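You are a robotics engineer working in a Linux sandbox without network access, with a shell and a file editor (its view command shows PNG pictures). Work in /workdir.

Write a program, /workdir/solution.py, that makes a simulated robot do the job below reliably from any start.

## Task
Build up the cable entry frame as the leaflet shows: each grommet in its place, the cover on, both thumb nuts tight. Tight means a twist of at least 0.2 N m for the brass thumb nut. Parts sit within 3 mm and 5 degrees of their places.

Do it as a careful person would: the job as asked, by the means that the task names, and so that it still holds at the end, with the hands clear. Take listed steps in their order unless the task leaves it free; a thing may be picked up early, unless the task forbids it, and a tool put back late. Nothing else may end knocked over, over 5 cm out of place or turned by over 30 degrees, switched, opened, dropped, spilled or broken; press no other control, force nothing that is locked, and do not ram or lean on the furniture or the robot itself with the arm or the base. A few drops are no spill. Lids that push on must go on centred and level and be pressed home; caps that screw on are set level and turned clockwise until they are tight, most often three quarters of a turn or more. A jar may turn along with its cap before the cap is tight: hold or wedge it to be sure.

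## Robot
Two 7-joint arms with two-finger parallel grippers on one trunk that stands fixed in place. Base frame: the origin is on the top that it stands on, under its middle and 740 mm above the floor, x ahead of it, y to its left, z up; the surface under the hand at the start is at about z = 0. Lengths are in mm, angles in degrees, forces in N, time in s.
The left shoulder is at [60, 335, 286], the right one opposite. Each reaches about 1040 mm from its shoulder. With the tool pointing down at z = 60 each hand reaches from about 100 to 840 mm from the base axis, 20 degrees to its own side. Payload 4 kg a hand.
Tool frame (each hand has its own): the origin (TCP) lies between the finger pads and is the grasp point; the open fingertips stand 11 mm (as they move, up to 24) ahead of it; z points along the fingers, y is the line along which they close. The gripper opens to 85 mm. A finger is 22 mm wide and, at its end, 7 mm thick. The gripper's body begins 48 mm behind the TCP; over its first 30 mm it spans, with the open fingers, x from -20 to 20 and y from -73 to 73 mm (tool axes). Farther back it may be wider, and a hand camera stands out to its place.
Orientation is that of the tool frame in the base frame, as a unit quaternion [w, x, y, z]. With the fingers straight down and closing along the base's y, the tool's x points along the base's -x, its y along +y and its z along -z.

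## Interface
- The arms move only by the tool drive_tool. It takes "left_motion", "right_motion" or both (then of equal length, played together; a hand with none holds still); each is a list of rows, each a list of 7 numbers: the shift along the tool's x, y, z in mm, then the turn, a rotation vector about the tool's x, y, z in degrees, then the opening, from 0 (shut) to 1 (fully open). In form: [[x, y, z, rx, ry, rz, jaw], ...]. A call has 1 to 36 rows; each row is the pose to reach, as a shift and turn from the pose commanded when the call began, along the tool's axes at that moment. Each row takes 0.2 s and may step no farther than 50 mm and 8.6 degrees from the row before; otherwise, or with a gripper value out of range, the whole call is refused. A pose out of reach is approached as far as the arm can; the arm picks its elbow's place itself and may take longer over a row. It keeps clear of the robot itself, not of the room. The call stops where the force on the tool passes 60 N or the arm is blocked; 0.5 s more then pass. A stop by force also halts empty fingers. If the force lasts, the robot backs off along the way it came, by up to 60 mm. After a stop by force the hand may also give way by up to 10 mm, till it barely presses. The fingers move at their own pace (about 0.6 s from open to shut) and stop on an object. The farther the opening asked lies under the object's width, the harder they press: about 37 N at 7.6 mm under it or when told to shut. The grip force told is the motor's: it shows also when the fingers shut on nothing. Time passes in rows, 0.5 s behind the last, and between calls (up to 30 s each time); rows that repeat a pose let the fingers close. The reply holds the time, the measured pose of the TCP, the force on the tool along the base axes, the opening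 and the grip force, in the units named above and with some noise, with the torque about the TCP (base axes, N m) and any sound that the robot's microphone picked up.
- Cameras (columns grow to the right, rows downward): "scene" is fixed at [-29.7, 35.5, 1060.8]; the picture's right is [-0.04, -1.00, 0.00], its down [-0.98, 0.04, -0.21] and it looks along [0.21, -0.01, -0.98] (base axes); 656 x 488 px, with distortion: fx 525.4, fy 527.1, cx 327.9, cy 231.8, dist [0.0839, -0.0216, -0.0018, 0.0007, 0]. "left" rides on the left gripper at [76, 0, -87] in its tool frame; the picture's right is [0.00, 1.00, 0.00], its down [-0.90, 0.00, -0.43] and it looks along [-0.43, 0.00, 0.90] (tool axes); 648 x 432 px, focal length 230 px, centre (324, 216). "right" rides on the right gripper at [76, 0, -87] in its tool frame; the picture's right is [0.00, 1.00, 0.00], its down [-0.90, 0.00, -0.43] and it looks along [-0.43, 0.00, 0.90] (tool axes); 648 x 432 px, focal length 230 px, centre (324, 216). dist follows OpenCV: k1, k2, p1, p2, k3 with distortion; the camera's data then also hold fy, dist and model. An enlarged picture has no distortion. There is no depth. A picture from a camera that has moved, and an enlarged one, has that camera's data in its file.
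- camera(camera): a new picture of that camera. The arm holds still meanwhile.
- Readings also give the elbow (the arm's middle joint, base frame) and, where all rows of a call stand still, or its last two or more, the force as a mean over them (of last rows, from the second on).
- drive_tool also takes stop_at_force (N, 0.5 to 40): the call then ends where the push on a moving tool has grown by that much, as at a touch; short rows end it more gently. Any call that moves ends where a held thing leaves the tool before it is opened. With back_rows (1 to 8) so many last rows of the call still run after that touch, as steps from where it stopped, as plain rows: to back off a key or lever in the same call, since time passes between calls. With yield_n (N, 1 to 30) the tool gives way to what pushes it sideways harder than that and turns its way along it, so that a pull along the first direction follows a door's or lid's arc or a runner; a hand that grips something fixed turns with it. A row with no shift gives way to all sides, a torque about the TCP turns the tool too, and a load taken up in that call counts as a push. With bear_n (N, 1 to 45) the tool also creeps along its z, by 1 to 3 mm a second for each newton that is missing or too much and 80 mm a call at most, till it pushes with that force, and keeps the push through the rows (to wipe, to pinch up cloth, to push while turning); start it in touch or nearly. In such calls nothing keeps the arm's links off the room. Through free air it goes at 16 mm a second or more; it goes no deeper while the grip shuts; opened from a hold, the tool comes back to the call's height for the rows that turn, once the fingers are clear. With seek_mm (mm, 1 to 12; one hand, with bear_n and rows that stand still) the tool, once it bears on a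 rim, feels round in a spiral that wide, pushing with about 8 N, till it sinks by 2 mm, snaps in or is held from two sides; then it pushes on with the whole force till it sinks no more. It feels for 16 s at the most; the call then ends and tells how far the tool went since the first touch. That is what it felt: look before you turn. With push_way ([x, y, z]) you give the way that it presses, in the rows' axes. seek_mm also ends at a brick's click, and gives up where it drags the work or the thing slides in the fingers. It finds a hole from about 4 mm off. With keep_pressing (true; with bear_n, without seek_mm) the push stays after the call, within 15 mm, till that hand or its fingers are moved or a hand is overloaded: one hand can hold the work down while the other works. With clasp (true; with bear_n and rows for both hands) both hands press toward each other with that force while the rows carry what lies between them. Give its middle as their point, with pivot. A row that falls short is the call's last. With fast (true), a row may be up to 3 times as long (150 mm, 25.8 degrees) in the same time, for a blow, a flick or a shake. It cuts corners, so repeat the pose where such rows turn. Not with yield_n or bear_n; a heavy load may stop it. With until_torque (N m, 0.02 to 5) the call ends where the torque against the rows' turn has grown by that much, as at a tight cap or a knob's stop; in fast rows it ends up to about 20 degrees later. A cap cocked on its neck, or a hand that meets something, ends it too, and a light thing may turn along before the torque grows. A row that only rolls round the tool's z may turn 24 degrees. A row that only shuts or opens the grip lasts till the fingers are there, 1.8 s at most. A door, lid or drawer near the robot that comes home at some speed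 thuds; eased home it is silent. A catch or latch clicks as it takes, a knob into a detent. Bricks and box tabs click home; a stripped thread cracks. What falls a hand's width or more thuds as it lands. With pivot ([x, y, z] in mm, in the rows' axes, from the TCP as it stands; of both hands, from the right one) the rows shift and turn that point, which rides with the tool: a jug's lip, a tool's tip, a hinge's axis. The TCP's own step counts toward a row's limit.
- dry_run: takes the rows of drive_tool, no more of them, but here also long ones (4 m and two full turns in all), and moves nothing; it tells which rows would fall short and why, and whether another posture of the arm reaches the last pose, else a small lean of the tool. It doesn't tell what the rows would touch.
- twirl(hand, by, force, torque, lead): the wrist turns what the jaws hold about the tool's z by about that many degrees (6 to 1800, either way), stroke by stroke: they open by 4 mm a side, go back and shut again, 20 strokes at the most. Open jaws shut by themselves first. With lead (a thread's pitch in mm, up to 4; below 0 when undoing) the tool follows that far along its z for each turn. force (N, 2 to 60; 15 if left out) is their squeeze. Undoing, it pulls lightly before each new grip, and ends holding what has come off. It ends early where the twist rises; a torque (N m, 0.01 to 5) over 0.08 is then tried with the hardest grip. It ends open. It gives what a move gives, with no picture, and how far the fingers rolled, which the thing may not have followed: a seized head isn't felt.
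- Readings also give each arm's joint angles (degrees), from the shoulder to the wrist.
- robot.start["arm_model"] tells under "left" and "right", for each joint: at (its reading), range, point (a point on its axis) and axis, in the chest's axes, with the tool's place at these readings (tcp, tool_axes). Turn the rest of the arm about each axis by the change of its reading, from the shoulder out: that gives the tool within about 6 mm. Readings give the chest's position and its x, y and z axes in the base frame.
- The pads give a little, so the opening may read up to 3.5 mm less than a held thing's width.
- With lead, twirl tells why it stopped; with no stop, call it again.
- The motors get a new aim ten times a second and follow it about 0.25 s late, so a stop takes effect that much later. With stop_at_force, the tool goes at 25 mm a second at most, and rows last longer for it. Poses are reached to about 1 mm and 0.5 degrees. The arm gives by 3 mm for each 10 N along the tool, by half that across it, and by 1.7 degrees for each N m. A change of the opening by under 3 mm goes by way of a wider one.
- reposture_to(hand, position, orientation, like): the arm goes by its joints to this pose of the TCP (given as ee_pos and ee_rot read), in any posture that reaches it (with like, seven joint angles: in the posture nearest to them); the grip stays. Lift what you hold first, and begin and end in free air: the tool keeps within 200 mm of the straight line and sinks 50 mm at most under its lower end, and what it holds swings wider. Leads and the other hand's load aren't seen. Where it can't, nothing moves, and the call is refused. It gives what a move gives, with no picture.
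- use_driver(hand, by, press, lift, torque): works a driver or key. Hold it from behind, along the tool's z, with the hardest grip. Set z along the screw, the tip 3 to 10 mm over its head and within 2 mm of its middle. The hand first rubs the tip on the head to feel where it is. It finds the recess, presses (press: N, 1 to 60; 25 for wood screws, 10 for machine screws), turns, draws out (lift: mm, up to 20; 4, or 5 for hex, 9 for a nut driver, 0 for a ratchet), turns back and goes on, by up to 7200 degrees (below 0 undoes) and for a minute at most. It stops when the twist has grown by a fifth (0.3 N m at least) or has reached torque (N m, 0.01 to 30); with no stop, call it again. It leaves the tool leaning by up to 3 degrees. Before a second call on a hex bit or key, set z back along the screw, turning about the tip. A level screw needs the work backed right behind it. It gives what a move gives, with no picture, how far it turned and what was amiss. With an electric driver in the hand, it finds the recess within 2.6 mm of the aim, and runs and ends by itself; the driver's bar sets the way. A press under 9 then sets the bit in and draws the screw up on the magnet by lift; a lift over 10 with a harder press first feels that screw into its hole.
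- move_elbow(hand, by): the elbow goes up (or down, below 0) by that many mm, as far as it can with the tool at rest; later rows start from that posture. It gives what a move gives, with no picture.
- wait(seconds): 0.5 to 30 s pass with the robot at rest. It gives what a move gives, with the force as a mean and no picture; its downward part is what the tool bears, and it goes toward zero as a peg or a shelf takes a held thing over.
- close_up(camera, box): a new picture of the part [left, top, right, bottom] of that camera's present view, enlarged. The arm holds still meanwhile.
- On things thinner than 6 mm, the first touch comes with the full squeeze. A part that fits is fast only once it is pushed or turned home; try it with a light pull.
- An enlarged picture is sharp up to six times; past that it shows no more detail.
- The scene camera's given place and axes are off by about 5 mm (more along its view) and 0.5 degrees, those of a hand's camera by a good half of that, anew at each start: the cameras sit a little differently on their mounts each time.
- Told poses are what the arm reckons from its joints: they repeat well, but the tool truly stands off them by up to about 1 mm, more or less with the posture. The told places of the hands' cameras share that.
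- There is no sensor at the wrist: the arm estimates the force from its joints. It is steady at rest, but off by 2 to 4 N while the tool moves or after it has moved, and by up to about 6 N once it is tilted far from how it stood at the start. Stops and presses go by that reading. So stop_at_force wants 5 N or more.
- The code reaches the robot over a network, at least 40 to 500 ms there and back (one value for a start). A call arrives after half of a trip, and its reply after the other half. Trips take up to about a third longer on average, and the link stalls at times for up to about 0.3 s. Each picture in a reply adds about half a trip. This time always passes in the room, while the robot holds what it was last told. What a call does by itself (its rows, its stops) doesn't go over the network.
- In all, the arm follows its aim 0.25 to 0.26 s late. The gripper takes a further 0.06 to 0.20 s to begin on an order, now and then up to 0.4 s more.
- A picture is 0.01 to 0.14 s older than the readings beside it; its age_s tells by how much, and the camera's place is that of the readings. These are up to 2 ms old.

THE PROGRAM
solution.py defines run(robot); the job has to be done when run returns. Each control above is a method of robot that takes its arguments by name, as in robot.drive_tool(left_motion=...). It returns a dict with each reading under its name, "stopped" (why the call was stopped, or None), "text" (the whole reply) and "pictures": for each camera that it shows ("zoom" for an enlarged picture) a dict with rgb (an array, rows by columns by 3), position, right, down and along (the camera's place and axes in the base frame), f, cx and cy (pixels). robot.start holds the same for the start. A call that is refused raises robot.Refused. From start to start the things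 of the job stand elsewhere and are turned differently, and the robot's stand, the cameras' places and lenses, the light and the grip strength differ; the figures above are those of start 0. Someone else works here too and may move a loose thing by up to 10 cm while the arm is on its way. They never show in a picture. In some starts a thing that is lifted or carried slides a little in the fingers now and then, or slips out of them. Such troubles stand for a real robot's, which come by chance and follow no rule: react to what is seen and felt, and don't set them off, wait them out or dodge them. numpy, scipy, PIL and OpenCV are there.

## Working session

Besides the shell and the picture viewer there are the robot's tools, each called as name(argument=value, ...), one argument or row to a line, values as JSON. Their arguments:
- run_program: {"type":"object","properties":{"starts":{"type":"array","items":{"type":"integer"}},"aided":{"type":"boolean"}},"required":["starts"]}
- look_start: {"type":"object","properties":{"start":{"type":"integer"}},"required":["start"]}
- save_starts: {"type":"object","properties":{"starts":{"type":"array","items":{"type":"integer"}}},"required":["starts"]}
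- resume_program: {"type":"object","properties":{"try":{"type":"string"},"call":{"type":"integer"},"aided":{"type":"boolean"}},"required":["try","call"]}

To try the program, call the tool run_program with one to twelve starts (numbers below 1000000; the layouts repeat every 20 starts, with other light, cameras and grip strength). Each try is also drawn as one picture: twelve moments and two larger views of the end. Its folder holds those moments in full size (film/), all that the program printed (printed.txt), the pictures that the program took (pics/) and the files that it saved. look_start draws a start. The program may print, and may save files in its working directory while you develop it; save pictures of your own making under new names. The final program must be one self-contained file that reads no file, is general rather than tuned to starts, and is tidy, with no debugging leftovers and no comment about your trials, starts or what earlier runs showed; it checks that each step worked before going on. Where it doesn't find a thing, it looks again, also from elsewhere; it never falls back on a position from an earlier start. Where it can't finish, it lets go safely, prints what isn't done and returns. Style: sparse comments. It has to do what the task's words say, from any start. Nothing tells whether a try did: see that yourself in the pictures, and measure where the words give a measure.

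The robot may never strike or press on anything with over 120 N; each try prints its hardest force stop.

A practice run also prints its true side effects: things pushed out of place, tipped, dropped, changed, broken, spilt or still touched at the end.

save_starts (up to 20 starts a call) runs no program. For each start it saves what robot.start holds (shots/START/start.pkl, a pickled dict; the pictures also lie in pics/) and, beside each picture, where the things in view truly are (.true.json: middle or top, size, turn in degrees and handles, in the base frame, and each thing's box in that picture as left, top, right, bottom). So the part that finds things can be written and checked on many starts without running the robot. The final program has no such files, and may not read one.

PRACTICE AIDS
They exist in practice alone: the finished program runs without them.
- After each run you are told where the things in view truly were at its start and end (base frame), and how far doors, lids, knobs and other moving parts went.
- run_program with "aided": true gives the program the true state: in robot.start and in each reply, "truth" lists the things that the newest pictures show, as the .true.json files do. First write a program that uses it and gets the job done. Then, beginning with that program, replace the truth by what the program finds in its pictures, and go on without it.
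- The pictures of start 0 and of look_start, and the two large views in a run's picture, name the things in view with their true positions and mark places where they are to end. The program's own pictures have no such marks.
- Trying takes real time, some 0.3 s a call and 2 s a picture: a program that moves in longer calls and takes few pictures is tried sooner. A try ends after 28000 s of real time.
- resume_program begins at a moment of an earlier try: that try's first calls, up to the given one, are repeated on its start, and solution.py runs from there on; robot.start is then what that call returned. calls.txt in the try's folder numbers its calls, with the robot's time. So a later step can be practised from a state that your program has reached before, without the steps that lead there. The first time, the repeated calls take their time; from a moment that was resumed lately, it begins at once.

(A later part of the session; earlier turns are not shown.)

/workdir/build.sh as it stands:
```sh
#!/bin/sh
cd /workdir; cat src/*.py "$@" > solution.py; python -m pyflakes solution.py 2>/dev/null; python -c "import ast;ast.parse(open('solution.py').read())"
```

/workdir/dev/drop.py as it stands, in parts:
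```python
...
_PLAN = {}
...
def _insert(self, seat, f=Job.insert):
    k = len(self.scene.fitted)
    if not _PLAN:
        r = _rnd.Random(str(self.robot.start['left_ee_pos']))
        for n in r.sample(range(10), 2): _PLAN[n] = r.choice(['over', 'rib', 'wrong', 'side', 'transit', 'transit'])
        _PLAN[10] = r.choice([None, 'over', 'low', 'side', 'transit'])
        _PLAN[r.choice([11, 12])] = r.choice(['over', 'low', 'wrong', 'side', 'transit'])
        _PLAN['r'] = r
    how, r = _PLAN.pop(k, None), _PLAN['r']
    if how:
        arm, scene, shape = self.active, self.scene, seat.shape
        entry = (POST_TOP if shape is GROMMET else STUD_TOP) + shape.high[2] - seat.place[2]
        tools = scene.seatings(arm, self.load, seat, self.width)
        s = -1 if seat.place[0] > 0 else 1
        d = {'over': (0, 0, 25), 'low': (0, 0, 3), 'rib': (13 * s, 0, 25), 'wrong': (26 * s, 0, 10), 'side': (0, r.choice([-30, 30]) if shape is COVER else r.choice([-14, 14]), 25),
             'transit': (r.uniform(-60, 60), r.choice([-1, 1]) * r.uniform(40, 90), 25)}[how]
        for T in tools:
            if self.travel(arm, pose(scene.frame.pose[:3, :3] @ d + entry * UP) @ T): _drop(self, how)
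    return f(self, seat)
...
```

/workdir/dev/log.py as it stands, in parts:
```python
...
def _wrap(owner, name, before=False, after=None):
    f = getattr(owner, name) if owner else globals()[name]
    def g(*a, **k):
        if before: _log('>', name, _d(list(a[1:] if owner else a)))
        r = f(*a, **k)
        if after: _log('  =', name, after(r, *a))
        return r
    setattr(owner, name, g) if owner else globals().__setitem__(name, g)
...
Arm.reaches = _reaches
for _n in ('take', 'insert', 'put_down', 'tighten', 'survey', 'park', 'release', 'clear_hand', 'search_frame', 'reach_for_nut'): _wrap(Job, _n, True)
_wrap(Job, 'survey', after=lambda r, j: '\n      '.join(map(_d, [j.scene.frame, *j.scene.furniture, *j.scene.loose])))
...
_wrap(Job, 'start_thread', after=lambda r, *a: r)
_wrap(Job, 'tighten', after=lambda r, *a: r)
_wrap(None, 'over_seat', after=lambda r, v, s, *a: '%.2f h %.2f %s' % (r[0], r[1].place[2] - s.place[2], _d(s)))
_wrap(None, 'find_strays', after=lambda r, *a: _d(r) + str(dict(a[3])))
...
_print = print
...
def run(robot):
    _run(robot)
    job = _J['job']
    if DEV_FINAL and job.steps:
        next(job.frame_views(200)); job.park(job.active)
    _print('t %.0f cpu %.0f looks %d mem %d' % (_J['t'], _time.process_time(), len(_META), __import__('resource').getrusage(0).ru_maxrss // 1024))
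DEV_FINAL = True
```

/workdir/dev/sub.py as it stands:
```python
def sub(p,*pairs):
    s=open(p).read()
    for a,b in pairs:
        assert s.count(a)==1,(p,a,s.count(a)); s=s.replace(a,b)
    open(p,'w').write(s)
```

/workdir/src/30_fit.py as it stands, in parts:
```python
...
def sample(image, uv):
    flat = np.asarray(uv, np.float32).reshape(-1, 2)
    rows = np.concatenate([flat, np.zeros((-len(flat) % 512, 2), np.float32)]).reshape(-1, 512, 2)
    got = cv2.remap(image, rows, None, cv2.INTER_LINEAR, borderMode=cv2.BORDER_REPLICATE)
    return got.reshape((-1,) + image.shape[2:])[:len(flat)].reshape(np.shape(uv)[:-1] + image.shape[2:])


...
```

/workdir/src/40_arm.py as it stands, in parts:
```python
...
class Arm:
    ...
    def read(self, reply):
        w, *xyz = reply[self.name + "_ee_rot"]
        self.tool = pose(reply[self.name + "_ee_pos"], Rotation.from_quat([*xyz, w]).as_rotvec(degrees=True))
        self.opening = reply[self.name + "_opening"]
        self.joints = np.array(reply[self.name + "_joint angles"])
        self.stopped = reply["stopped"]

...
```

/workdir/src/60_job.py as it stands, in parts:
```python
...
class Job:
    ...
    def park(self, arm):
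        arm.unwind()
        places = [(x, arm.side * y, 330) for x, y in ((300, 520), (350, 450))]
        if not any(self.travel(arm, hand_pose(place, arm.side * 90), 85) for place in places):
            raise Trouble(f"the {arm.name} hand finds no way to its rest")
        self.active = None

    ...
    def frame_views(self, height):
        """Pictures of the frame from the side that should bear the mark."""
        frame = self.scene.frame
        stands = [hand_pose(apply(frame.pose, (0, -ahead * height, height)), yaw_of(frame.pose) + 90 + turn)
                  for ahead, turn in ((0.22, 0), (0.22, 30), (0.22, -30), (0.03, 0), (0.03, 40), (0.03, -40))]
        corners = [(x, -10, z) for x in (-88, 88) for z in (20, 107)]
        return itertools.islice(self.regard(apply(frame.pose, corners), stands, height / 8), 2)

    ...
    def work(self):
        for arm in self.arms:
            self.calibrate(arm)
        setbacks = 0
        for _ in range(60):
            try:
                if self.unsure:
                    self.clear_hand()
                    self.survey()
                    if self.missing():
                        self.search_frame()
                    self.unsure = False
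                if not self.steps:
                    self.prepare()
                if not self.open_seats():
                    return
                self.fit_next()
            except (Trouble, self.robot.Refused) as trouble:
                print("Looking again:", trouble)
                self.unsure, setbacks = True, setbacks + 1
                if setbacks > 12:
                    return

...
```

```bash
cd /workdir && python - <<'E'
exec(open('dev/sub.py').read())
sub('dev/drop.py',
("for n in r.sample(range(10), 2): _PLAN[n] = r.choice(['over', 'rib', 'wrong', 'side', 'transit', 'transit'])","for n in r.sample(range(10), 1): _PLAN[n] = r.choice(['over', 'rib', 'wrong', 'side', 'transit', 'transit'])"),
("_PLAN[10] = r.choice([None, 'over', 'low', 'side', 'transit'])","_PLAN[10] = r.choice(['over', 'side', 'side', 'transit', 'transit'])"),
("_PLAN[r.choice([11, 12])] = r.choice(['over', 'low', 'wrong', 'side', 'transit'])","for n in (11, 12): _PLAN[n] = r.choice(['over', 'low', 'wrong', 'side', 'transit', 'transit'])"))
sub('dev/log.py',
("'search_frame', 'reach_for_nut')","'search_frame', 'reach_for_nut', 'drag_out')"),
("_wrap(Job, 'tighten', after=lambda r, *a: r)","_wrap(Job, 'tighten', after=lambda r, *a: r)\n_wrap(Arm, 'resists', after=lambda r, a, t: f'{r} {(a.stopped or \"\")[:100]}')"),
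("""        next(job.frame_views(200)); job.park(job.active)""","""        try:
            next(job.frame_views(200)); job.park(job.active)
        except Exception as e: _print('DEV final look failed', repr(e))"""))
sub('src/60_job.py',("if setbacks > 12:","if setbacks > 15:"))
E
./build.sh dev/log.py dev/drop.py; cat src/35_find.py | sed -n 1,281p
```

```text
# ---------------------------------------------------------------- finding things on the bench

CORNER, SPAN = np.array([-60.0, -740.0]), (840, 1480)


def from_above(view, image, z, step):
    """A picture laid on the level z, with columns along x and rows along y, and what of it is seen."""
    lens = np.array([[view.f, 0, view.centre[0]], [0, view.f, view.centre[1]], [0, 0, 1]])
    level = np.array([[step, 0, CORNER[0]], [0, step, CORNER[1]], [0, 0, z], [0, 0, 1]])
    warp = dict(M=lens @ inv(view.camera)[:3] @ level, dsize=tuple(s // step for s in SPAN),
                flags=cv2.INTER_LINEAR | cv2.WARP_INVERSE_MAP)
    seen = cv2.warpPerspective(np.ones(image.shape[:2], np.uint8), **warp)
    return cv2.warpPerspective(image, borderMode=cv2.BORDER_REPLICATE, **warp), cv2.erode(seen, np.ones((5, 5))) > 0


def cells_of(mask):
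    """The places of the marked cells in a map of 2 mm cells."""
    return CORNER + 2 * np.argwhere(mask)[:, ::-1]


def edge_field(views, z):
    """The edges on the level z, as the cosine and sine of their doubled direction."""
    total, count = 0, 0
    for view in views:
        tone, seen = from_above(view, view.tone, z, 1)
        dx, dy = (cv2.Sobel(tone, cv2.CV_32F, *d, scale=0.125) for d in ((1, 0), (0, 1)))
        doubled = np.dstack([(dy * dy - dx * dx).sum(axis=2), -2 * (dx * dy).sum(axis=2)])
        size = np.sqrt(norm(doubled))
        floor = 1.5 * np.median(size[seen])
        total += unit(doubled) * (seen * np.maximum(size - floor, 0) / (size + floor + 0.02))[..., None]
        count += seen
    field = cv2.GaussianBlur((total / np.maximum(count, 1)[..., None]).astype(np.float32), (0, 0), 1.3)
    return cv2.split(field[::2, ::2])


def rectangle(length, width):
    corners = np.array([(-1, -1), (1, -1), (1, 1), (-1, 1)]) * (length / 2, width / 2)
    return [(a, b, 1) for a, b in zip(corners, np.roll(corners, -1, axis=0))]


def match_lines(field, lines, yaws, count):
    """The poses on the bench at which the lines (ends, weight) lie best on edges."""
    size = int(max(norm(np.array(line[:2])).max() for line in lines) / 2) + 2
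    best, which = np.zeros_like(field[0]), np.zeros_like(field[0])
    for yaw in yaws:
        kernel = np.zeros((2, 2 * size + 1, 2 * size + 1), np.float32)
        for *ends, weight in lines:
            a, b = ends @ at(yaw=yaw)[:2, :2].T
            cells = np.round(np.linspace(a, b, int(2 * norm(b - a))) / 2).astype(int) + size
            doubled = 2 * np.arctan2(*(b - a)[::-1])
            for part, value in zip(kernel, (np.cos(doubled), np.sin(doubled))):
                np.add.at(part, (cells[:, 1], cells[:, 0]), weight * value)
        score = sum(cv2.filter2D(f, -1, k, borderType=cv2.BORDER_CONSTANT) for f, k in zip(field, kernel))
        which[score > best] = yaw
        best = np.maximum(best, score)
    peak = (best == ndimage.maximum_filter(best, 15)) & (best > 0)
    return [at(x, y, 0, yaw) for x, y, yaw in np.c_[cells_of(peak), which[peak]][np.argsort(-best[peak])[:count]]]


def spots(view):
    """Places where something of a part's size stands out from all that lies round it."""
    rgb, seen = from_above(view, cv2.GaussianBlur(view.rgb, (0, 0), 1.2), 12, 2)
    tone = np.log(cv2.medianBlur(rgb, 5).astype(np.float32) + 25)
    steps = [np.round([13 * np.cos(a), 13 * np.sin(a)]).astype(int) for a in np.arange(16) * np.pi / 8]
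    unlike = np.sort([norm(np.roll(tone, s, (0, 1)) - tone) for s in steps], axis=0)[2:5].mean(axis=0)
    score = cv2.GaussianBlur(np.minimum(unlike, 0.3), (0, 0), 3.5) * cv2.erode(seen.astype(np.uint8), np.ones((9, 9)))
    while score.max() > 0.19:
        cell = cv2.minMaxLoc(score)[3]
        cv2.circle(score, cell, 9, 0, -1)
        yield np.r_[CORNER + 2 * np.array(cell), 12]


def hue(tone):
    return tone[..., :2] - tone[..., 1:]


def bench_tone(view):
    """The bench is the bluest large area of a wide picture, and the measure for all colours."""
    tone = view.tone[4::8, 4::8].reshape(-1, 3)
    blueness = -hue(tone).max(axis=1)
    alike = blueness > np.percentile(blueness, 85)
    for _ in range(3):
        alike = norm(hue(tone) - np.median(hue(tone[alike]), axis=0)) < 0.06
    return np.median(tone[alike], axis=0)


def bare_bench(views):
    """A map in 2 mm cells of where the pictures show the bench's own top."""
    votes = 0
    for view in views:
        tone, seen = from_above(view, cv2.GaussianBlur(view.tone, (0, 0), 1.5) - bench_tone(view), 0, 2)
        votes += seen * np.where((norm(hue(tone)) < 0.08) & (tone.mean(axis=2) > -0.6), 1.1, -1)
    labels, _ = ndimage.label(ndimage.binary_opening(ndimage.binary_closing(votes > 0), iterations=2))
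    sizes = np.bincount(labels.ravel())
    return (labels > 0) & (sizes[labels] > 0.1 * sizes[1:].max(initial=0))


def resting(shape, turn):
    """The height of a shape's middle when it lies on a level in this orientation."""
    return -(shape.corners @ turn[2, :3]).min()


def kind_of(view, part):
    """A part's kind by its shape and the colour of its top, or None if they do not agree."""
    square = grid(7, 7, step=1.5)
    top = part.place + square + resting(part.shape, part.pose) * UP
    if part.shape is GROMMET and abs(part.pose[2, 1]) > 0.7:
        face = grid(10, 0, 9)
        top = apply(part.pose, face[norm(face) > 9.5] + (0, 10 * np.sign(part.pose[2, 1]), 0))
    tones = sample(view.tone, view.project(top)) - bench_tone(view)
    tone = np.median(tones, axis=0)
    tint, light = hue(tone) - NEUTRAL, tone.mean()
    if part.shape is COVER:
        return "cover" if light > 0.15 and view.free(top).all() else None
    # Glare takes the colour out of brass, but leaves the nut's hole dark.
    glare = part.shape is NUT and light > 0.15 and tones[norm(square) < 2.3].mean(axis=1).min() < light - 0.8
    for kind, full in TINTS.items():
        share = tint @ full / np.dot(full, full)
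        if (kind == "nut") == (part.shape is NUT) and norm(tint - share * np.array(full)) < 0.09 + 0.12 * share:
            if share > 0.5 or glare:
                return kind
    if part.shape is GROMMET and norm(tint) < 0.06:
        return "grey" if light > -0.22 else "black"
    return None


def floor_under(spot, things, most=16):
    """The height, up to most, of what stands on the bench at a spot."""
    levels = np.c_[np.tile(spot[:2], (most, 1)), np.arange(most) + 0.5]
    inside = np.any([t.shape.distance(apply(inv(t.pose), levels)) < 0 for t in things], axis=0)
    return int(np.flatnonzero(inside).max(initial=-1)) + 1


def recognise(view, shape, spot, floor, screens, leans=(0,)):
    """The (support, thing) of this shape that best explains what lies near a spot of the picture."""
    uv, found = view.project(spot), []
    near = view.screens(screens, spot[None], 30 + norm(shape.high))
    grain = max(0.7, 1.6 * norm(spot - view.camera[:3, 3]) / view.f)
    tilts = [at(yaw=way) @ pose(turn=(lean, 0, 0)) @ at(yaw=-way)
             for lean in leans for way in range(0, 360 if lean else 1, 45)]
    for k, (turn, period) in enumerate(RESTS[shape]):
        turns = [tilt @ at(yaw=yaw) @ turn for tilt in tilts
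                 for yaw in np.arange(0, period or 1, min(15, 300 / norm(shape.high)))]
        poses = [pose(view.on_level(uv, floor + resting(shape, T))) @ T for T in turns]
        for T in search(view, shape, poses, grid(15, 15, step=1.25 * grain), grain, near, len(leans) + (k == 0)):
            support, thing = refine([view], shape, T, (3, 3, 2, 4, 4, 8), near)
            sunk = max(0, floor - 2 - thing.corners[:, 2].min())
            found.append((support - 0.1 * (k > 0) - 0.1 * sunk, thing))
    return best_of(found)


def in_hand(view, part):
    """The (support, thing) of a held part, which may have slid and turned between the pads."""
    turns = [pose(part.place, a * view.tool[:3, 1]) @ pose(-part.place) @ part.pose for a in range(-30, 31, 5)]
    starts = search(view, part.shape, turns, grid(12, 0, 12, 0.8) @ view.tool[:3, :3].T, 0.7, [view.hand()])
    return best_of(refine([view], part.shape, T, (2, 1, 2, 1.5, 3, 1.5), axes=view.tool) for T in [part.pose, *starts])


def find_large(views, shape, guesses, spread, screens=()):
    """The guessed poses, fitted to the pictures, as (support, thing) pairs."""
    for T in guesses:
        shown = np.array([v.inside(v.project(apply(T, shape.skin))) for v in views])
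        if shown.any(axis=0).mean() > 0.4:
            showing = [v for v, points in zip(views, shown) if points.mean() > 0.15]
            yield refine(showing, shape, T, spread, screens, (5, 3, 2, 1.2, 0.8))


def distinct(found, least, apart):
    """The things with enough support, best first, without those that were found twice."""
    things = []
    for support, thing in sorted(found, key=lambda f: -f[0]):
        if support > least and all(norm(thing.place - other.place) > apart for other in things):
            things.append(thing)
    return things


def find_frame(views, field):
    guesses = match_lines(field, rectangle(228, 68), range(-180, 0, 3), 4)
    return distinct(find_large(views, FRAME, guesses, (3, 3, 1, 0.3, 0.3, 3)), 0.55, 0)[:1]


def find_leaflet(views, far):
    lines = [(np.array([a, -96.5]), np.array([b, -96.5]), weight)
             for a, b, weight in ((-210, 210, 1), (-270, -214, -2), (214, 270, -2))]
    guesses = [T @ at(x) for T in match_lines(edge_field(views, 3), lines, range(-150, -30), 4) for x in (-7, 0, 7)]
    found = find_large(views, LEAFLET, [T for T in guesses if T[0, 3] < far - 40], (6, 6, 1, 0.3, 0.3, 2))
    return distinct(found, 0.45, 0)[:1]


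def find_trays(views, field, screens):
    guesses = match_lines(field, rectangle(168, 138), range(0, 180, 3), 3)
    return distinct(find_large(views, TRAY, guesses, (3, 3, 0.5, 0.3, 0.3, 3), screens), 0.45, 120)[:2]


def find_covers(views, field, things):
    guesses = [at(z=floor_under(T[:3, 3], things) + resting(COVER, turn)) @ T @ at(y=aside) @ turn
               for k, T in enumerate(match_lines(field, rectangle(170, 20), range(0, 180, 3), 7))
               for aside in ((0, -4, 4) if k < 3 else (0,)) for turn, _ in RESTS[COVER]]
    screens = [t for t in things if t.shape is not TRAY]
    found = [(support - 0.1 * (tilt_of(cover.pose) > 45), cover)
             for support, cover in find_large(views, COVER, guesses, (3, 3, 2, 2, 2, 3), screens)
             if all(t.gap(cover) > -2.5 for t in screens) and any(kind_of(view, cover) for view in views)]
    return [Thing(COVER, t.pose, "cover") for t in distinct(found, 0.65, 0)[:1]]


def find_parts(views, bench, things):
    """The grommets and nuts that lie on the bench, the surest first."""
    rim = cv2.convexHull(cells_of(bench).astype(np.float32))
    screens = [t for t in things if t.shape is not TRAY]
    found = []
    for view in views:
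        for spot in spots(view):
            if cv2.pointPolygonTest(rim, tuple(spot[:2]), True) < 0 or not view.free(spot[None], screens)[0]:
                continue
            for shape in (GROMMET, NUT):
                support, part = recognise(view, shape, spot, floor_under(spot, things), screens)
                if part and all(t.gap(part) > -3.5 for t in things):
                    part.kind, part.support = kind_of(view, part), support
                    found += [(support, part)] if part.kind else []
    return distinct(found, 0.42, 18)


def over_seat(view, seat, things):
    """The (support, thing) of a part that stands in line with its seat, at any height."""
    rises = np.outer(np.arange(-2, 50, 0.5), UP)
    starts = [seat.pose, *search(view, seat.shape, [seat.pose], rises, 0.6, view.screens(things, seat.corners, 50))]
    return best_of(refine([view], seat.shape, T, (0.4, 0.4, 2, 0.7, 0.7, 0.3), things, (1.2, 0.7, 0.5)) for T in starts)


def on_top(view, frame, shape, things):
    """Guesses at where a part of this shape lies cocked in the frame or across it."""
    yaws, leans = STRAY_TURNS[shape]
    turns = [frame.pose @ at(yaw=yaw) @ pose(turn=(0, lean, 0)) @ rest
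             for yaw in yaws for lean in leans for rest, _ in RESTS[shape]]
    for x in PITCH * np.arange(-3, 4):
        places = apply(frame.pose, grid(13, 1.5, 36, 1.5) * (1, 3, 1) + (x, 0, 78))
        clear = np.min([t.shape.distance(apply(inv(t.pose), places)) for t in things], axis=0) - shape.high.min()
        places = places[(clear > -2) & (clear < (22 if shape is COVER else 8))]
        if len(places):
            middle = places.mean(axis=0)
            poses = [pose(middle - frame.place) @ T for T in turns]
            yield from search(view, shape, poses, places - middle, 0.9, view.screens(things, places), 4)


def find_strays(view, frame, seats, kinds, things):
    """The parts of these kinds, and no more than so many, that have fallen into the frame or onto it."""
    shapes = {seat.shape for seat in seats if seat.kind in kinds}
    found = [over_seat(view, seat, things) for seat in seats if seat.shape in shapes]
    for shape in shapes:
        for T in on_top(view, frame, shape, things):
            support, part = refine([view], shape, T, (2, 1.5, 2, 6, 6, 6), things, axes=frame.pose)
            aside = abs(apply(inv(frame.pose), part.place)[1])
            found += [(support - 0.13 - 0.015 * aside, part)] * all(t.gap(part) > -3.5 for t in things)
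    for _, part in found:
        part.kind = kind_of(view, part)
    return [part for kind, count in kinds.items()
            for part in distinct([f for f in found if f[1].kind == kind], 0.55, 18)[:count]]


def read_drawing(view, leaflet):
    """The colours in the drawing of the finished frame, by rows from the bottom and from the mark on."""
    def tones(points):
        return sample(view.tone, view.project(apply(leaflet.pose @ SHEET, points)))

    around = tones(DRAWN_CELLS.mean(axis=0) + grid(75, 50, step=2))
    paper = np.median(around[around.sum(axis=1) > np.percentile(around.sum(axis=1), 65)], axis=0)
    cells = tones(np.r_[DRAWN_CELLS, [DRAWN_MARK]][:, None] + grid(14, 14, step=1)[:, None, None] + grid(6, 6, step=2))
    unlike = np.stack([np.minimum(norm(cells - paper - ink), 0.5).mean(axis=2) for ink in INKS.values()], axis=2)
    choice = np.c_[unlike[:, :-1, :-1].argmin(axis=2), np.full(len(unlike), len(INKS) - 1)]
    left = np.take_along_axis(unlike, choice[..., None], axis=2)[..., 0]
    best = left.sum(axis=1).argmin()
    names = [list(INKS)[k] for k in choice[best, :-1]]
    return [names[:5], names[5:]] if left[best].max() < 0.33 else None


def shows_mark(view, frame):
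    mark, plain = (np.median(sample(view.tone, view.project(apply(frame.pose, grid(3, 0, 3) + (x, -10, 44.5)))), axis=0)
                   for x in (-STUD_X, STUD_X))
    return hue(mark - plain).sum() > 0.3
```

run_program(
  starts=[60,61,62,63,64,65],
)

```text
start 60: the program ran to its end; ended at 1726 s after 653 calls; force stops 0; side effects: none; picture: runs/019_start60/film.png
truly, at the start (base frame, mm): grey grommet middle [416.0, -6.0, 12.0], turned -115.0 degrees; blue grommet middle [438.0, 371.0, 12.0], turned -111.0 degrees; black grommet middle [400.0, 114.0, 12.0], turned -34.0 degrees; grey grommet middle [159.0, 37.0, 12.0], turned 43.0 degrees; red grommet middle [230.0, 71.0, 12.0], turned 86.0 degrees; green grommet middle [205.0, 213.0, 12.0], turned -19.0 degrees; red grommet middle [167.0, 98.0, 12.0], turned 165.0 degrees; grey grommet middle [386.0, 454.0, 12.0], turned 87.0 degrees; blue grommet middle [218.0, 124.0, 12.0], turned 89.0 degrees; black grommet middle [141.0, -108.0, 12.0], turned 157.0 degrees; frame cover middle [570.0, 321.0, 7.0], turned 163.0 degrees; brass thumb nut middle [403.0, 47.0, 8.0], turned 91.0 degrees; brass thumb nut middle [261.0, -142.0, 12.0], turned -108.0 degrees; leaflet middle [556.0, 36.0, 133.0], turned -89.0 degrees; white parts tray middle [318.0, -189.0, 6.0], turned -90.0 degrees; white parts tray middle [310.0, 325.0, 6.0], turned -90.0 degrees
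truly, at the end (base frame, mm): grey grommet middle [310.0, 142.0, 44.0], turned -90.0 degrees; blue grommet middle [310.0, 64.0, 67.0], turned 90.0 degrees; black grommet middle [310.0, 90.0, 44.0], turned -90.0 degrees; grey grommet middle [59.0, 45.0, 12.0], turned 109.0 degrees; red grommet middle [310.0, 38.0, 44.0], turned 90.0 degrees; green grommet middle [310.0, 142.0, 67.0], turned -90.0 degrees; red grommet middle [310.0, 116.0, 67.0], turned 90.0 degrees; grey grommet middle [310.0, 64.0, 44.0], turned 90.0 degrees; blue grommet middle [310.0, 116.0, 44.0], turned 90.0 degrees; black grommet middle [310.0, 38.0, 67.0], turned 90.0 degrees; frame cover middle [570.0, 321.0, 7.0], turned 163.0 degrees; brass thumb nut middle [403.0, 47.0, 8.0], turned 91.0 degrees; brass thumb nut middle [261.0, -142.0, 12.0], turned -108.0 degrees; white parts tray middle [310.0, 325.0, 6.0], turned -90.0 degrees; notebook middle [605.0, 510.0, 7.0], turned 6.0 degrees; clear cover middle [340.0, -840.0, 23.0], turned -90.0 degrees
The leaflet shows, from the mark on: bottom row grey blue black grey red - top row green red grey blue black
Looking again: the red grommet is not where it was seen
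INJECT 255 transit grey
Looking again: injected slip
Looking again: nothing is seen of: grey grommet
Looking again: nothing is seen of: grey grommet
Looking again: the grey grommet is not where it was seen
Looking again: nothing is seen of: grey grommet
Looking again: the grey grommet is not where it was seen
Looking again: the grey grommet is not where it was seen
Looking again: the grey grommet is not where it was seen
Looking again: the grey grommet is not where it was seen
Looking again: the grey grommet is not where it was seen
Looking again: the grey grommet is not where it was seen
Looking again: the grey grommet is not where it was seen
Looking again: the grey grommet is not where it was seen
Looking again: the grey grommet is not where it was seen
Looking again: the grey grommet is not where it was seen
Not done, still to be fitted: grey grommet, cover, nut, nut
t 1726 cpu 858 looks 200 mem 341

start 61: the program ran to its end; ended at 1216 s after 588 calls; force stops 0; side effects: none; picture: runs/019_start61/film.png
truly, at the start (base frame, mm): grey grommet middle [406.0, -194.0, 12.0], turned 138.0 degrees; blue grommet middle [146.0, 15.0, 12.0], turned -73.0 degrees; black grommet middle [158.0, 93.0, 12.0], turned 115.0 degrees; grey grommet middle [197.0, 235.0, 12.0], turned -134.0 degrees; red grommet middle [404.0, -257.0, 12.0], turned 112.0 degrees; green grommet middle [332.0, 129.0, 16.0], turned 129.0 degrees; red grommet middle [212.0, 41.0, 12.0], turned -156.0 degrees; grey grommet middle [463.0, 249.0, 12.0], turned 40.0 degrees; blue grommet middle [218.0, -132.0, 12.0], turned 28.0 degrees; black grommet middle [160.0, -175.0, 12.0], turned -152.0 degrees; frame cover middle [544.0, 65.0, 7.0], turned 139.0 degrees;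 brass thumb nut middle [388.0, -107.0, 8.0], turned -173.0 degrees; brass thumb nut middle [170.0, -280.0, 8.0], turned -52.0 degrees; leaflet middle [572.0, -276.0, 133.0], turned -86.0 degrees; white parts tray middle [310.0, -345.0, 6.0], turned -90.0 degrees; white parts tray middle [325.0, 144.0, 6.0], turned -92.0 degrees
truly, at the end (base frame, mm): grey grommet middle [310.0, -110.0, 67.0], turned 90.0 degrees; blue grommet middle [310.0, -136.0, 67.0], turned -90.0 degrees; black grommet middle [310.0, -110.0, 44.0], turned 90.0 degrees; grey grommet middle [310.0, -58.0, 44.0], turned -90.0 degrees; red grommet middle [310.0, -84.0, 67.0], turned 90.0 degrees; green grommet middle [310.0, -58.0, 67.0], turned 90.0 degrees; red grommet middle [310.0, -162.0, 44.0], turned -90.0 degrees; grey grommet middle [310.0, -136.0, 44.0], turned -90.0 degrees; blue grommet middle [310.0, -84.0, 44.0], turned 90.0 degrees; black grommet middle [310.0, -162.0, 67.0], turned -90.0 degrees; frame cover middle [309.0, -110.0, 85.0], turned 90.0 degrees; brass thumb nut middle [310.0, -35.0, 99.0], turned 27.0 degrees; brass thumb nut middle [310.0, -185.0, 99.0], turned 147.0 degrees; white parts tray middle [310.0, -345.0, 6.0], turned -90.0 degrees; leaflet middle [572.0, -276.0, 133.0], turned -86.0 degrees
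The leaflet shows, from the mark on: bottom row grey blue black grey red - top row green red grey blue black
Looking again: the grey grommet is not where it was seen
INJECT 263 rib black
Looking again: injected slip
Looking again: there is no room to take: black grommet
INJECT 618 over cover
Looking again: injected slip
INJECT 708 over nut
Looking again: injected slip
INJECT 948 wrong nut
Looking again: injected slip
Done: all grommets are in place, the cover is on and both nuts are tight.
t 1216 cpu 256 looks 109 mem 342

start 62: the program ran to its end; ended at 480 s after 391 calls; force stops 0; side effects: none; picture: runs/019_start62/film.png
truly, at the start (base frame, mm): grey grommet middle [147.0, 50.0, 12.0], turned -45.0 degrees; blue grommet middle [499.0, 257.0, 12.0], turned 90.0 degrees; black grommet middle [529.0, 356.0, 12.0], turned -37.0 degrees; grey grommet middle [437.0, 451.0, 12.0], turned 125.0 degrees; red grommet middle [247.0, -277.0, 12.0], turned -48.0 degrees; green grommet middle [119.0, 227.0, 12.0], turned -170.0 degrees; red grommet middle [190.0, 206.0, 12.0], turned -106.0 degrees; grey grommet middle [427.0, 266.0, 12.0], turned 2.0 degrees; blue grommet middle [230.0, 97.0, 12.0], turned 99.0 degrees; black grommet middle [228.0, -10.0, 12.0], turned -121.0 degrees; frame cover middle [414.0, 130.0, 7.0], turned -98.0 degrees; brass thumb nut middle [158.0, -35.0, 8.0], turned 157.0 degrees; brass thumb nut middle [189.0, -94.0, 8.0], turned 177.0 degrees; notebook middle [605.0, 510.0, 7.0], turned 6.0 degrees; white parts tray middle [310.0, 325.0, 6.0], turned -90.0 degrees; leaflet middle [583.0, -14.0, 133.0], turned -87.0 degrees
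truly, at the end (base frame, mm): grey grommet middle [310.0, 142.0, 44.0], turned -90.0 degrees; blue grommet middle [422.0, -21.0, 13.0], turned -177.0 degrees; black grommet middle [310.0, 38.0, 67.0], turned -89.0 degrees; grey grommet middle [310.0, 90.0, 67.0], turned 91.0 degrees; red grommet middle [310.0, 116.0, 67.0], turned -90.0 degrees; green grommet middle [310.0, 142.0, 67.0], turned -90.0 degrees; red grommet middle [310.0, 38.0, 44.0], turned -90.0 degrees; grey grommet middle [310.0, 64.0, 44.0], turned -90.0 degrees; blue grommet middle [310.0, 116.0, 44.0], turned 90.0 degrees; black grommet middle [310.0, 90.0, 44.0], turned -90.0 degrees; frame cover middle [414.0, 130.0, 7.0], turned -98.0 degrees; brass thumb nut middle [158.0, -35.0, 8.0], turned 157.0 degrees; brass thumb nut middle [189.0, -94.0, 8.0], turned 177.0 degrees; white parts tray middle [310.0, 325.0, 6.0], turned -90.0 degrees; notebook middle [605.0, 510.0, 7.0], turned 6.0 degrees; clear cover middle [340.0, -840.0, 23.0], turned -90.0 degrees
The leaflet shows, from the mark on: bottom row grey blue black grey red - top row green red grey blue black
INJECT 285 side blue
Looking again: injected slip
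Looking again: it found no way there; nothing moved
Looking again: it found no way there; nothing moved
Looking again: it found no way there; nothing moved
Looking again: it found no way there; nothing moved
Looking again: it found no way there; nothing moved
Looking again: it found no way there; nothing moved
Looking again: it found no way there; nothing moved
Looking again: it found no way there; nothing moved
Looking again: it found no way there; nothing moved
Looking again: it found no way there; nothing moved
Looking again: it found no way there; nothing moved
Looking again: it found no way there; nothing moved
Looking again: it found no way there; nothing moved
Looking again: it found no way there; nothing moved
Looking again: it found no way there; nothing moved
The hands are not clear: it found no way there; nothing moved
Not done, still to be fitted: blue grommet, cover, nut, nut
t 480 cpu 74 looks 72 mem 325

start 63: the program ran to its end; ended at 2040 s after 1197 calls; force stops 0; side effects: none; picture: runs/019_start63/film.png
truly, at the start (base frame, mm): grey grommet middle [208.0, -126.0, 12.0], turned 4.0 degrees; blue grommet middle [173.0, -49.0, 12.0], turned -125.0 degrees; black grommet middle [437.0, -19.0, 12.0], turned 69.0 degrees; grey grommet middle [230.0, 335.0, 16.0], turned -150.0 degrees; red grommet middle [421.0, 103.0, 12.0], turned 15.0 degrees; green grommet middle [248.0, 270.0, 16.0], turned -128.0 degrees; red grommet middle [340.0, 137.0, 12.0], turned -161.0 degrees; grey grommet middle [184.0, 115.0, 12.0], turned 111.0 degrees; blue grommet middle [238.0, -40.0, 12.0], turned -3.0 degrees; black grommet middle [418.0, 36.0, 12.0], turned 95.0 degrees; frame cover middle [431.0, 341.0, 7.0], turned -97.0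 degrees; brass thumb nut middle [425.0, -209.0, 8.0], turned -150.0 degrees; brass thumb nut middle [357.0, -415.0, 8.0], turned -81.0 degrees; leaflet middle [572.0, -69.0, 133.0], turned -92.0 degrees; white parts tray middle [310.0, -245.0, 6.0], turned -90.0 degrees; white parts tray middle [280.0, 273.0, 6.0], turned -89.0 degrees
truly, at the end (base frame, mm): grey grommet middle [310.0, 42.0, 44.0], turned 90.0 degrees; blue grommet middle [310.0, -36.0, 67.0], turned -90.0 degrees; black grommet middle [310.0, -62.0, 67.0], turned 90.0 degrees; grey grommet middle [310.0, -36.0, 44.0], turned -90.0 degrees; red grommet middle [310.0, 16.0, 67.0], turned 90.0 degrees; green grommet middle [310.0, 42.0, 67.0], turned -90.0 degrees; red grommet middle [310.0, -62.0, 44.0], turned 90.0 degrees; grey grommet middle [310.0, -10.0, 67.0], turned -90.0 degrees; blue grommet middle [310.0, 16.0, 44.0], turned -90.0 degrees; black grommet middle [310.0, -10.0, 44.0], turned 90.0 degrees; frame cover middle [246.0, -12.0, 7.0], turned 94.0 degrees; brass thumb nut middle [425.0, -209.0, 8.0], turned -150.0 degrees; brass thumb nut middle [357.0, -415.0, 8.0], turned -81.0 degrees; white parts tray middle [280.0, 273.0, 6.0], turned -89.0 degrees; white parts tray middle [310.0, -245.0, 6.0], turned -90.0 degrees
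The leaflet shows, from the mark on: bottom row grey blue black grey red - top row green red grey blue black
INJECT 215 wrong grey
Looking again: injected slip
INJECT 519 side cover
Looking again: injected slip
Looking again: no hand gets at the cover
Looking again: nothing is seen of: cover
Looking again: nothing is seen of: cover
Looking again: nothing is seen of: cover
Looking again: no hand gets at the cover
Looking again: no hand gets at the cover
Looking again: no hand gets at the cover
Looking again: no hand gets at the cover
Looking again: no hand gets at the cover
Looking again: no hand gets at the cover
Looking again: no hand gets at the cover
Looking again: no hand gets at the cover
Looking again: no hand gets at the cover
Looking again: no hand gets at the cover
Not done, still to be fitted: cover, nut, nut
t 2040 cpu 999 looks 198 mem 333

start 64: the program ran to its end; ended at 865 s after 494 calls; force stops 0; side effects: none; picture: runs/019_start64/film.png
truly, at the start (base frame, mm): blue grommet middle [157.0, 448.0, 12.0], turned -1.0 degrees; black grommet middle [444.0, 451.0, 12.0], turned -67.0 degrees; grey grommet middle [207.0, 395.0, 12.0], turned 36.0 degrees; red grommet middle [226.0, 59.0, 12.0], turned -127.0 degrees; green grommet middle [232.0, 193.0, 12.0], turned -168.0 degrees; grey grommet middle [412.0, 67.0, 12.0], turned -64.0 degrees; blue grommet middle [430.0, -195.0, 12.0], turned -173.0 degrees; black grommet middle [138.0, -261.0, 12.0], turned 169.0 degrees; frame cover middle [491.0, 368.0, 7.0], turned 179.0 degrees; brass thumb nut middle [309.0, -182.0, 12.0], turned -9.0 degrees; brass thumb nut middle [415.0, -84.0, 8.0], turned -142.0 degrees; white parts tray middle [310.0, -145.0, 6.0], turned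 -90.0 degrees; leaflet middle [564.0, 100.0, 133.0], turned -86.0 degrees; white parts tray middle [310.0, 325.0, 6.0], turned -90.0 degrees; notebook middle [605.0, 510.0, 7.0], turned 6.0 degrees
truly, at the end (base frame, mm): grey grommet middle [310.0, 64.0, 44.0], turned 90.0 degrees; blue grommet middle [310.0, 64.0, 67.0], turned -90.0 degrees; black grommet middle [310.0, 90.0, 44.0], turned -90.0 degrees; grey grommet middle [310.0, 90.0, 67.0], turned 90.0 degrees; red grommet middle [310.0, 38.0, 44.0], turned -90.0 degrees; green grommet middle [310.0, 142.0, 67.0], turned -90.0 degrees; red grommet middle [310.0, 116.0, 67.0], turned -90.0 degrees; grey grommet middle [310.0, 142.0, 44.0], turned -90.0 degrees; blue grommet middle [310.0, 116.0, 44.0], turned -90.0 degrees; black grommet middle [310.0, 38.0, 67.0], turned -90.0 degrees; frame cover middle [154.0, 64.0, 10.0], turned 171.0 degrees; brass thumb nut middle [309.0, -182.0, 12.0], turned -9.0 degrees; brass thumb nut middle [415.0, -84.0, 8.0], turned -142.0 degrees; white parts tray middle [310.0, 325.0, 6.0], turned -90.0 degrees; white parts tray middle [310.0, -145.0, 6.0], turned -90.0 degrees; leaflet middle [564.0, 100.0, 133.0], turned -86.0 degrees
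The leaflet shows, from the mark on: bottom row grey blue black grey red - top row green red grey blue black
INJECT 138 wrong grey
Looking again: injected slip
INJECT 600 side cover
Looking again: injected slip
Looking again: the right hand finds no way to its rest
Looking again: the right hand stopped: it fell short of its goal
Looking again: the right hand stopped: it fell short of its goal
Looking again: the right hand stopped: it fell short of its goal
Looking again: the right hand stopped: it fell short of its goal
Looking again: the right hand stopped: it fell short of its goal
Looking again: the right hand stopped: it fell short of its goal
Looking again: the right hand stopped: it fell short of its goal
Looking again: the right hand stopped: it fell short of its goal
Looking again: the right hand stopped: it fell short of its goal
Looking again: the right hand stopped: it fell short of its goal
Looking again: the right hand stopped: it fell short of its goal
Looking again: the right hand stopped: it fell short of its goal
Looking again: the right hand stopped: it fell short of its goal
The hands are not clear: the right hand stopped: it fell short of its goal
Not done, still to be fitted: cover, nut, nut
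DEV final look failed Trouble('the right hand finds no way to its rest')
t 863 cpu 227 looks 92 mem 344

start 65: the program ran to its end; ended at 1858 s after 677 calls; force stops 0; side effects: none; picture: runs/019_start65/film.png
truly, at the start (base frame, mm): grey grommet middle [191.0, -7.0, 12.0], turned -88.0 degrees; blue grommet middle [396.0, -32.0, 12.0], turned 61.0 degrees; black grommet middle [234.0, -15.0, 12.0], turned 39.0 degrees; grey grommet middle [388.0, 36.0, 12.0], turned -126.0 degrees; red grommet middle [381.0, -423.0, 12.0], turned -90.0 degrees; green grommet middle [297.0, 231.0, 16.0], turned 103.0 degrees; red grommet middle [123.0, 201.0, 12.0], turned 25.0 degrees; grey grommet middle [486.0, 185.0, 12.0], turned -45.0 degrees; blue grommet middle [381.0, -144.0, 12.0], turned -47.0 degrees; black grommet middle [176.0, -297.0, 12.0], turned 107.0 degrees; frame cover middle [435.0, 209.0, 7.0], turned -96.0 degrees; brass thumb nut middle [431.0, -144.0, 8.0], turned -54.0 degrees; brass thumb nut middle [225.0, -321.0, 10.0], turned -108.0 degrees; white parts tray middle [305.0, -290.0, 6.0], turned -89.0 degrees; leaflet middle [604.0, -85.0, 133.0], turned -85.0 degrees; white parts tray middle [310.0, 175.0, 6.0], turned -90.0 degrees
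truly, at the end (base frame, mm): grey grommet middle [310.0, -86.0, 44.0], turned -90.0 degrees; blue grommet middle [310.0, -86.0, 67.0], turned 91.0 degrees; black grommet middle [310.0, -60.0, 44.0], turned 90.0 degrees; grey grommet middle [310.0, -8.0, 44.0], turned -90.0 degrees; red grommet middle [310.0, -34.0, 67.0], turned -90.0 degrees; green grommet middle [310.0, -8.0, 67.0], turned 90.0 degrees; red grommet middle [310.0, -112.0, 44.0], turned 91.0 degrees; grey grommet middle [310.0, -60.0, 67.0], turned -90.0 degrees; blue grommet middle [310.0, -34.0, 44.0], turned -90.0 degrees; black grommet middle [310.0, -112.0, 67.0], turned 90.0 degrees; frame cover middle [428.0, -1.0, 10.0], turned -102.0 degrees; brass thumb nut middle [431.0, -144.0, 8.0], turned -54.0 degrees; brass thumb nut middle [225.0, -321.0, 10.0], turned -108.0 degrees; white parts tray middle [305.0, -290.0, 6.0], turned -89.0 degrees
The leaflet shows, from the mark on: bottom row grey blue black grey red - top row green red grey blue black
INJECT 362 transit grey
Looking again: injected slip
INJECT 526 transit cover
Looking again: injected slip
Looking again: nothing is seen of: cover
Looking again: nothing is seen of: cover
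Looking again: nothing is seen of: cover
Looking again: nothing is seen of: cover
Looking again: nothing is seen of: cover
Looking again: nothing is seen of: cover
Looking again: nothing is seen of: cover
Looking again: nothing is seen of: cover
Looking again: nothing is seen of: cover
Looking again: nothing is seen of: cover
Looking again: nothing is seen of: cover
Looking again: nothing is seen of: cover
Looking again: nothing is seen of: cover
Looking again: nothing is seen of: cover
Not done, still to be fitted: cover, nut, nut
t 1858 cpu 768 looks 197 mem 339
```

```bash
cd /workdir && cat tmp/L; W=230 tmp/L 019_start62 280 330 a | head -60
```

```text
#!/bin/sh
# usage: L run t0 t1 [a|s]
awk -v a=$2 -v b=$3 -v all=$4 '/^ +</{if(on&&all=="s")print;next} {on=($1>=a&&$1<=b)} on&&/UNREACHED/{n++; if(n<3){i=index($0,"would fall"); print $1,"UNREACHED",$4,substr($0,i+17,110)}; next} on{n=0} on&&!/frame fit|measure_frame/&&(all=="a"||!(/= follow/&&!/FAILED/)&&!/in_hand|= plan| look [0-9]/)' /workdir/runs/$1/log.txt | sed 's/  */ /g' | cut -c1-${W:-200}
 280.2 41 = follow left 2 [[499.8 256.9 31.3] h89.5 [-0.2 -0. ]] err[ 0.2 -0. -0.1] F[-0.6, -0.7, 1.0] Tz-0.01 o20.0 g34.2 q[6, 41, -5, 106, 6, 33, 76] 
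 281.6 41 = follow left 4 [[499.7 256.9 76.7] h89.5 [-0.2 -0. ]] err[ 0. -0. 0.3] F[-0.3, -0.5, 0.2] Tz0.09 o20.0 g34.0 q[5, 36, -6, 105, 6, 40, 76] 
 285.4 41 = follow left 15 [[323.9 63.7 133.7] h89.5 [-0.2 -0. ]] err[-0.3 0.1 -0.2] F[-0.7, 0.4, 1.0] Tz0.06 o20.0 g34.1 q[38, 23, -9, 115, 6, 43, 40] 
 285.4 41 INJECT side <blue [323.7 63.8 114.9] yaw89.6 z[-0.0, -0.0, 1.0] s1.00>
 286.6 41 = follow left 2 [[324. 63.7 133.6] h90.0 [-0.2 -0. ]] err[-0.1 0.1 -0.2] F[-0.5, 0.4, 1.0] Tz0.11 o34.0 g0.0 q[38, 23, -9, 115, 5, 43, 39] 
 288.0 41 = follow left 2 [[324. 63.7 133.6] h90.0 [-0.2 -0. ]] err[-0.1 0. -0.1] F[-0.7, 0.5, 1.0] Tz0.1 o10.7 g0.1 q[38, 23, -9, 115, 5, 43, 39] 
 288.0 41 PRINT Looking again: injected slip
 288.0 41 > clear_hand ()
 288.0 41 > release (65.00)
 289.2 41 = follow left 2 [[324. 63.7 133.6] h90.0 [-0.2 -0. ]] err[-0. 0. -0.1] F[-0.7, 0.5, 1.0] Tz0.1 o20.0 g0.1 q[38, 23, -9, 115, 5, 43, 39] 
 290.6 41 = follow left 4 [[323.4 64. 199.4] h90.0 [-0.2 -0. ]] err[-0.6 0.3 0.8] F[1.2, -0.4, 0.2] Tz-0.02 o20.0 g0.2 q[37, 17, -10, 109, 4, 55, 41] 
 290.6 41 > survey ()
 293.1 41 = follow left 9 [[300. 150.3 329.6] h89.9 [-0.2 0.1]] err[ 0. 0.3 -0.4] F[0.4, 0.1, 0.4] Tz-0.06 o85.1 g0.1 q[29, -1, -8, 103, 0, 78, 54] 
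 293.1 41 look 39 left f492
 293.1 41 look 40 left f492
 296.3 41 = follow left 11 [[301.1 450.6 330.2] h89.9 [-0.2 -0. ]] err[1.1 0.6 0.2] F[-0.2, 0.8, 0.8] Tz0.07 o85.1 g0.1 q[6, -7, 29, 108, 4, 78, 112] 
 296.3 41 look 41 left f492
 296.3 41 look 42 left f492
 296.3 41 > park (left)
 298.5 41 = follow left 6 [[300.1 520.4 330.1] h89.9 [-0.2 -0. ]] err[0.1 0.4 0.1] F[1.3, 0.5, 0.3] Tz0.0 o85.1 g0.1 q[1, -2, 39, 104, 1, 78, 128] 
 300.4 41 = follow right 6 [[ 301. -449.7 330.7] h-90.1 [ 0.2 -0.2]] err[1. 0.3 0.7] F[-1.3, -0.7, 1.9] Tz0.04 o85.1 g0.1 q[-10, -6, 15, 108, 2, 78, 114] 
 300.4 41 look 43 right f502
 300.4 41 look 44 right f507
 303.7 41 = follow right 11 [[ 300.5 -149.7 330.4] h-90.1 [ 0.2 -0.2]] err[0.5 0.3 0.4] F[-0.7, -0.5, 0.1] Tz-0.02 o85.1 g0.0 q[13, 0, -23, 102, 0, 78, 53] 
 303.7 41 look 45 right f502
 303.7 41 look 46 right f507
 303.7 60 = survey < [310.2 89.7 0.1] yaw-90.1 z[0.0, 0.0, 1.0] s1.00>
 303.7 60 = plan (43.04, <grasp right [[455.8 75.3 33.4] h-175.2 [ 0.4 30.2]] w23 j37 direct=False>)
 303.7 60 = plan (15.32, <grasp right [[121.9 217.5 28.4] h-79.5 [ 0.3 30. ]] w25 j39 direct=False>)
 303.7 60 = choose (<green [120.3 226.8 12. ] yaw10.4 z[0.01, -0.0, 1.0] s0.72>, <green [-52. 0. 66.5] yaw0.0 z[0.0, 0.0, 1.0] s1.00>)
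 303.7 60 = plan (15.32, <grasp right [[121.9 217.5 28.4] h-79.5 [ 0.3 30. ]] w25 j39 direct=False>)
 328.2 60 = follow right 19 [[121.7 217.7 73.2] h-79.3 [ 0.1 29.9]] err[-0.2 0.2 -0.2] F[-1.6, -0.8, -0.1] Tz-0.19 o39.6 g0.1 q[63, 40, -20, 114, 17, 1, 8] 
 328.2 60 look 47 right f1342
 328.2 61 recognise (0.96, < [119.2 227.3 12.1] yaw10.2 z[0.01, -0.0, 1.0] s1.00>)
 328.2 61 = look_again <green [119.2 227.3 12.1] yaw10.2 z[0.01, -0.0, 1.0] s1.00>
 328.2 61 = plan (15.15, <grasp right [[120.7 218. 28.5] h-79.6 [ 0.6 30. ]] w25 j39 direct=False>)
 328.2 61 > take (<grasp right [[120.7 218. 28.5] h-79.6 [ 0.6 30. ]] w25 j39 direct=False>, <green [119.2 227.3 12.1] yaw10.2 z[0.01, -0.0, 1.0] s1.00>)
```

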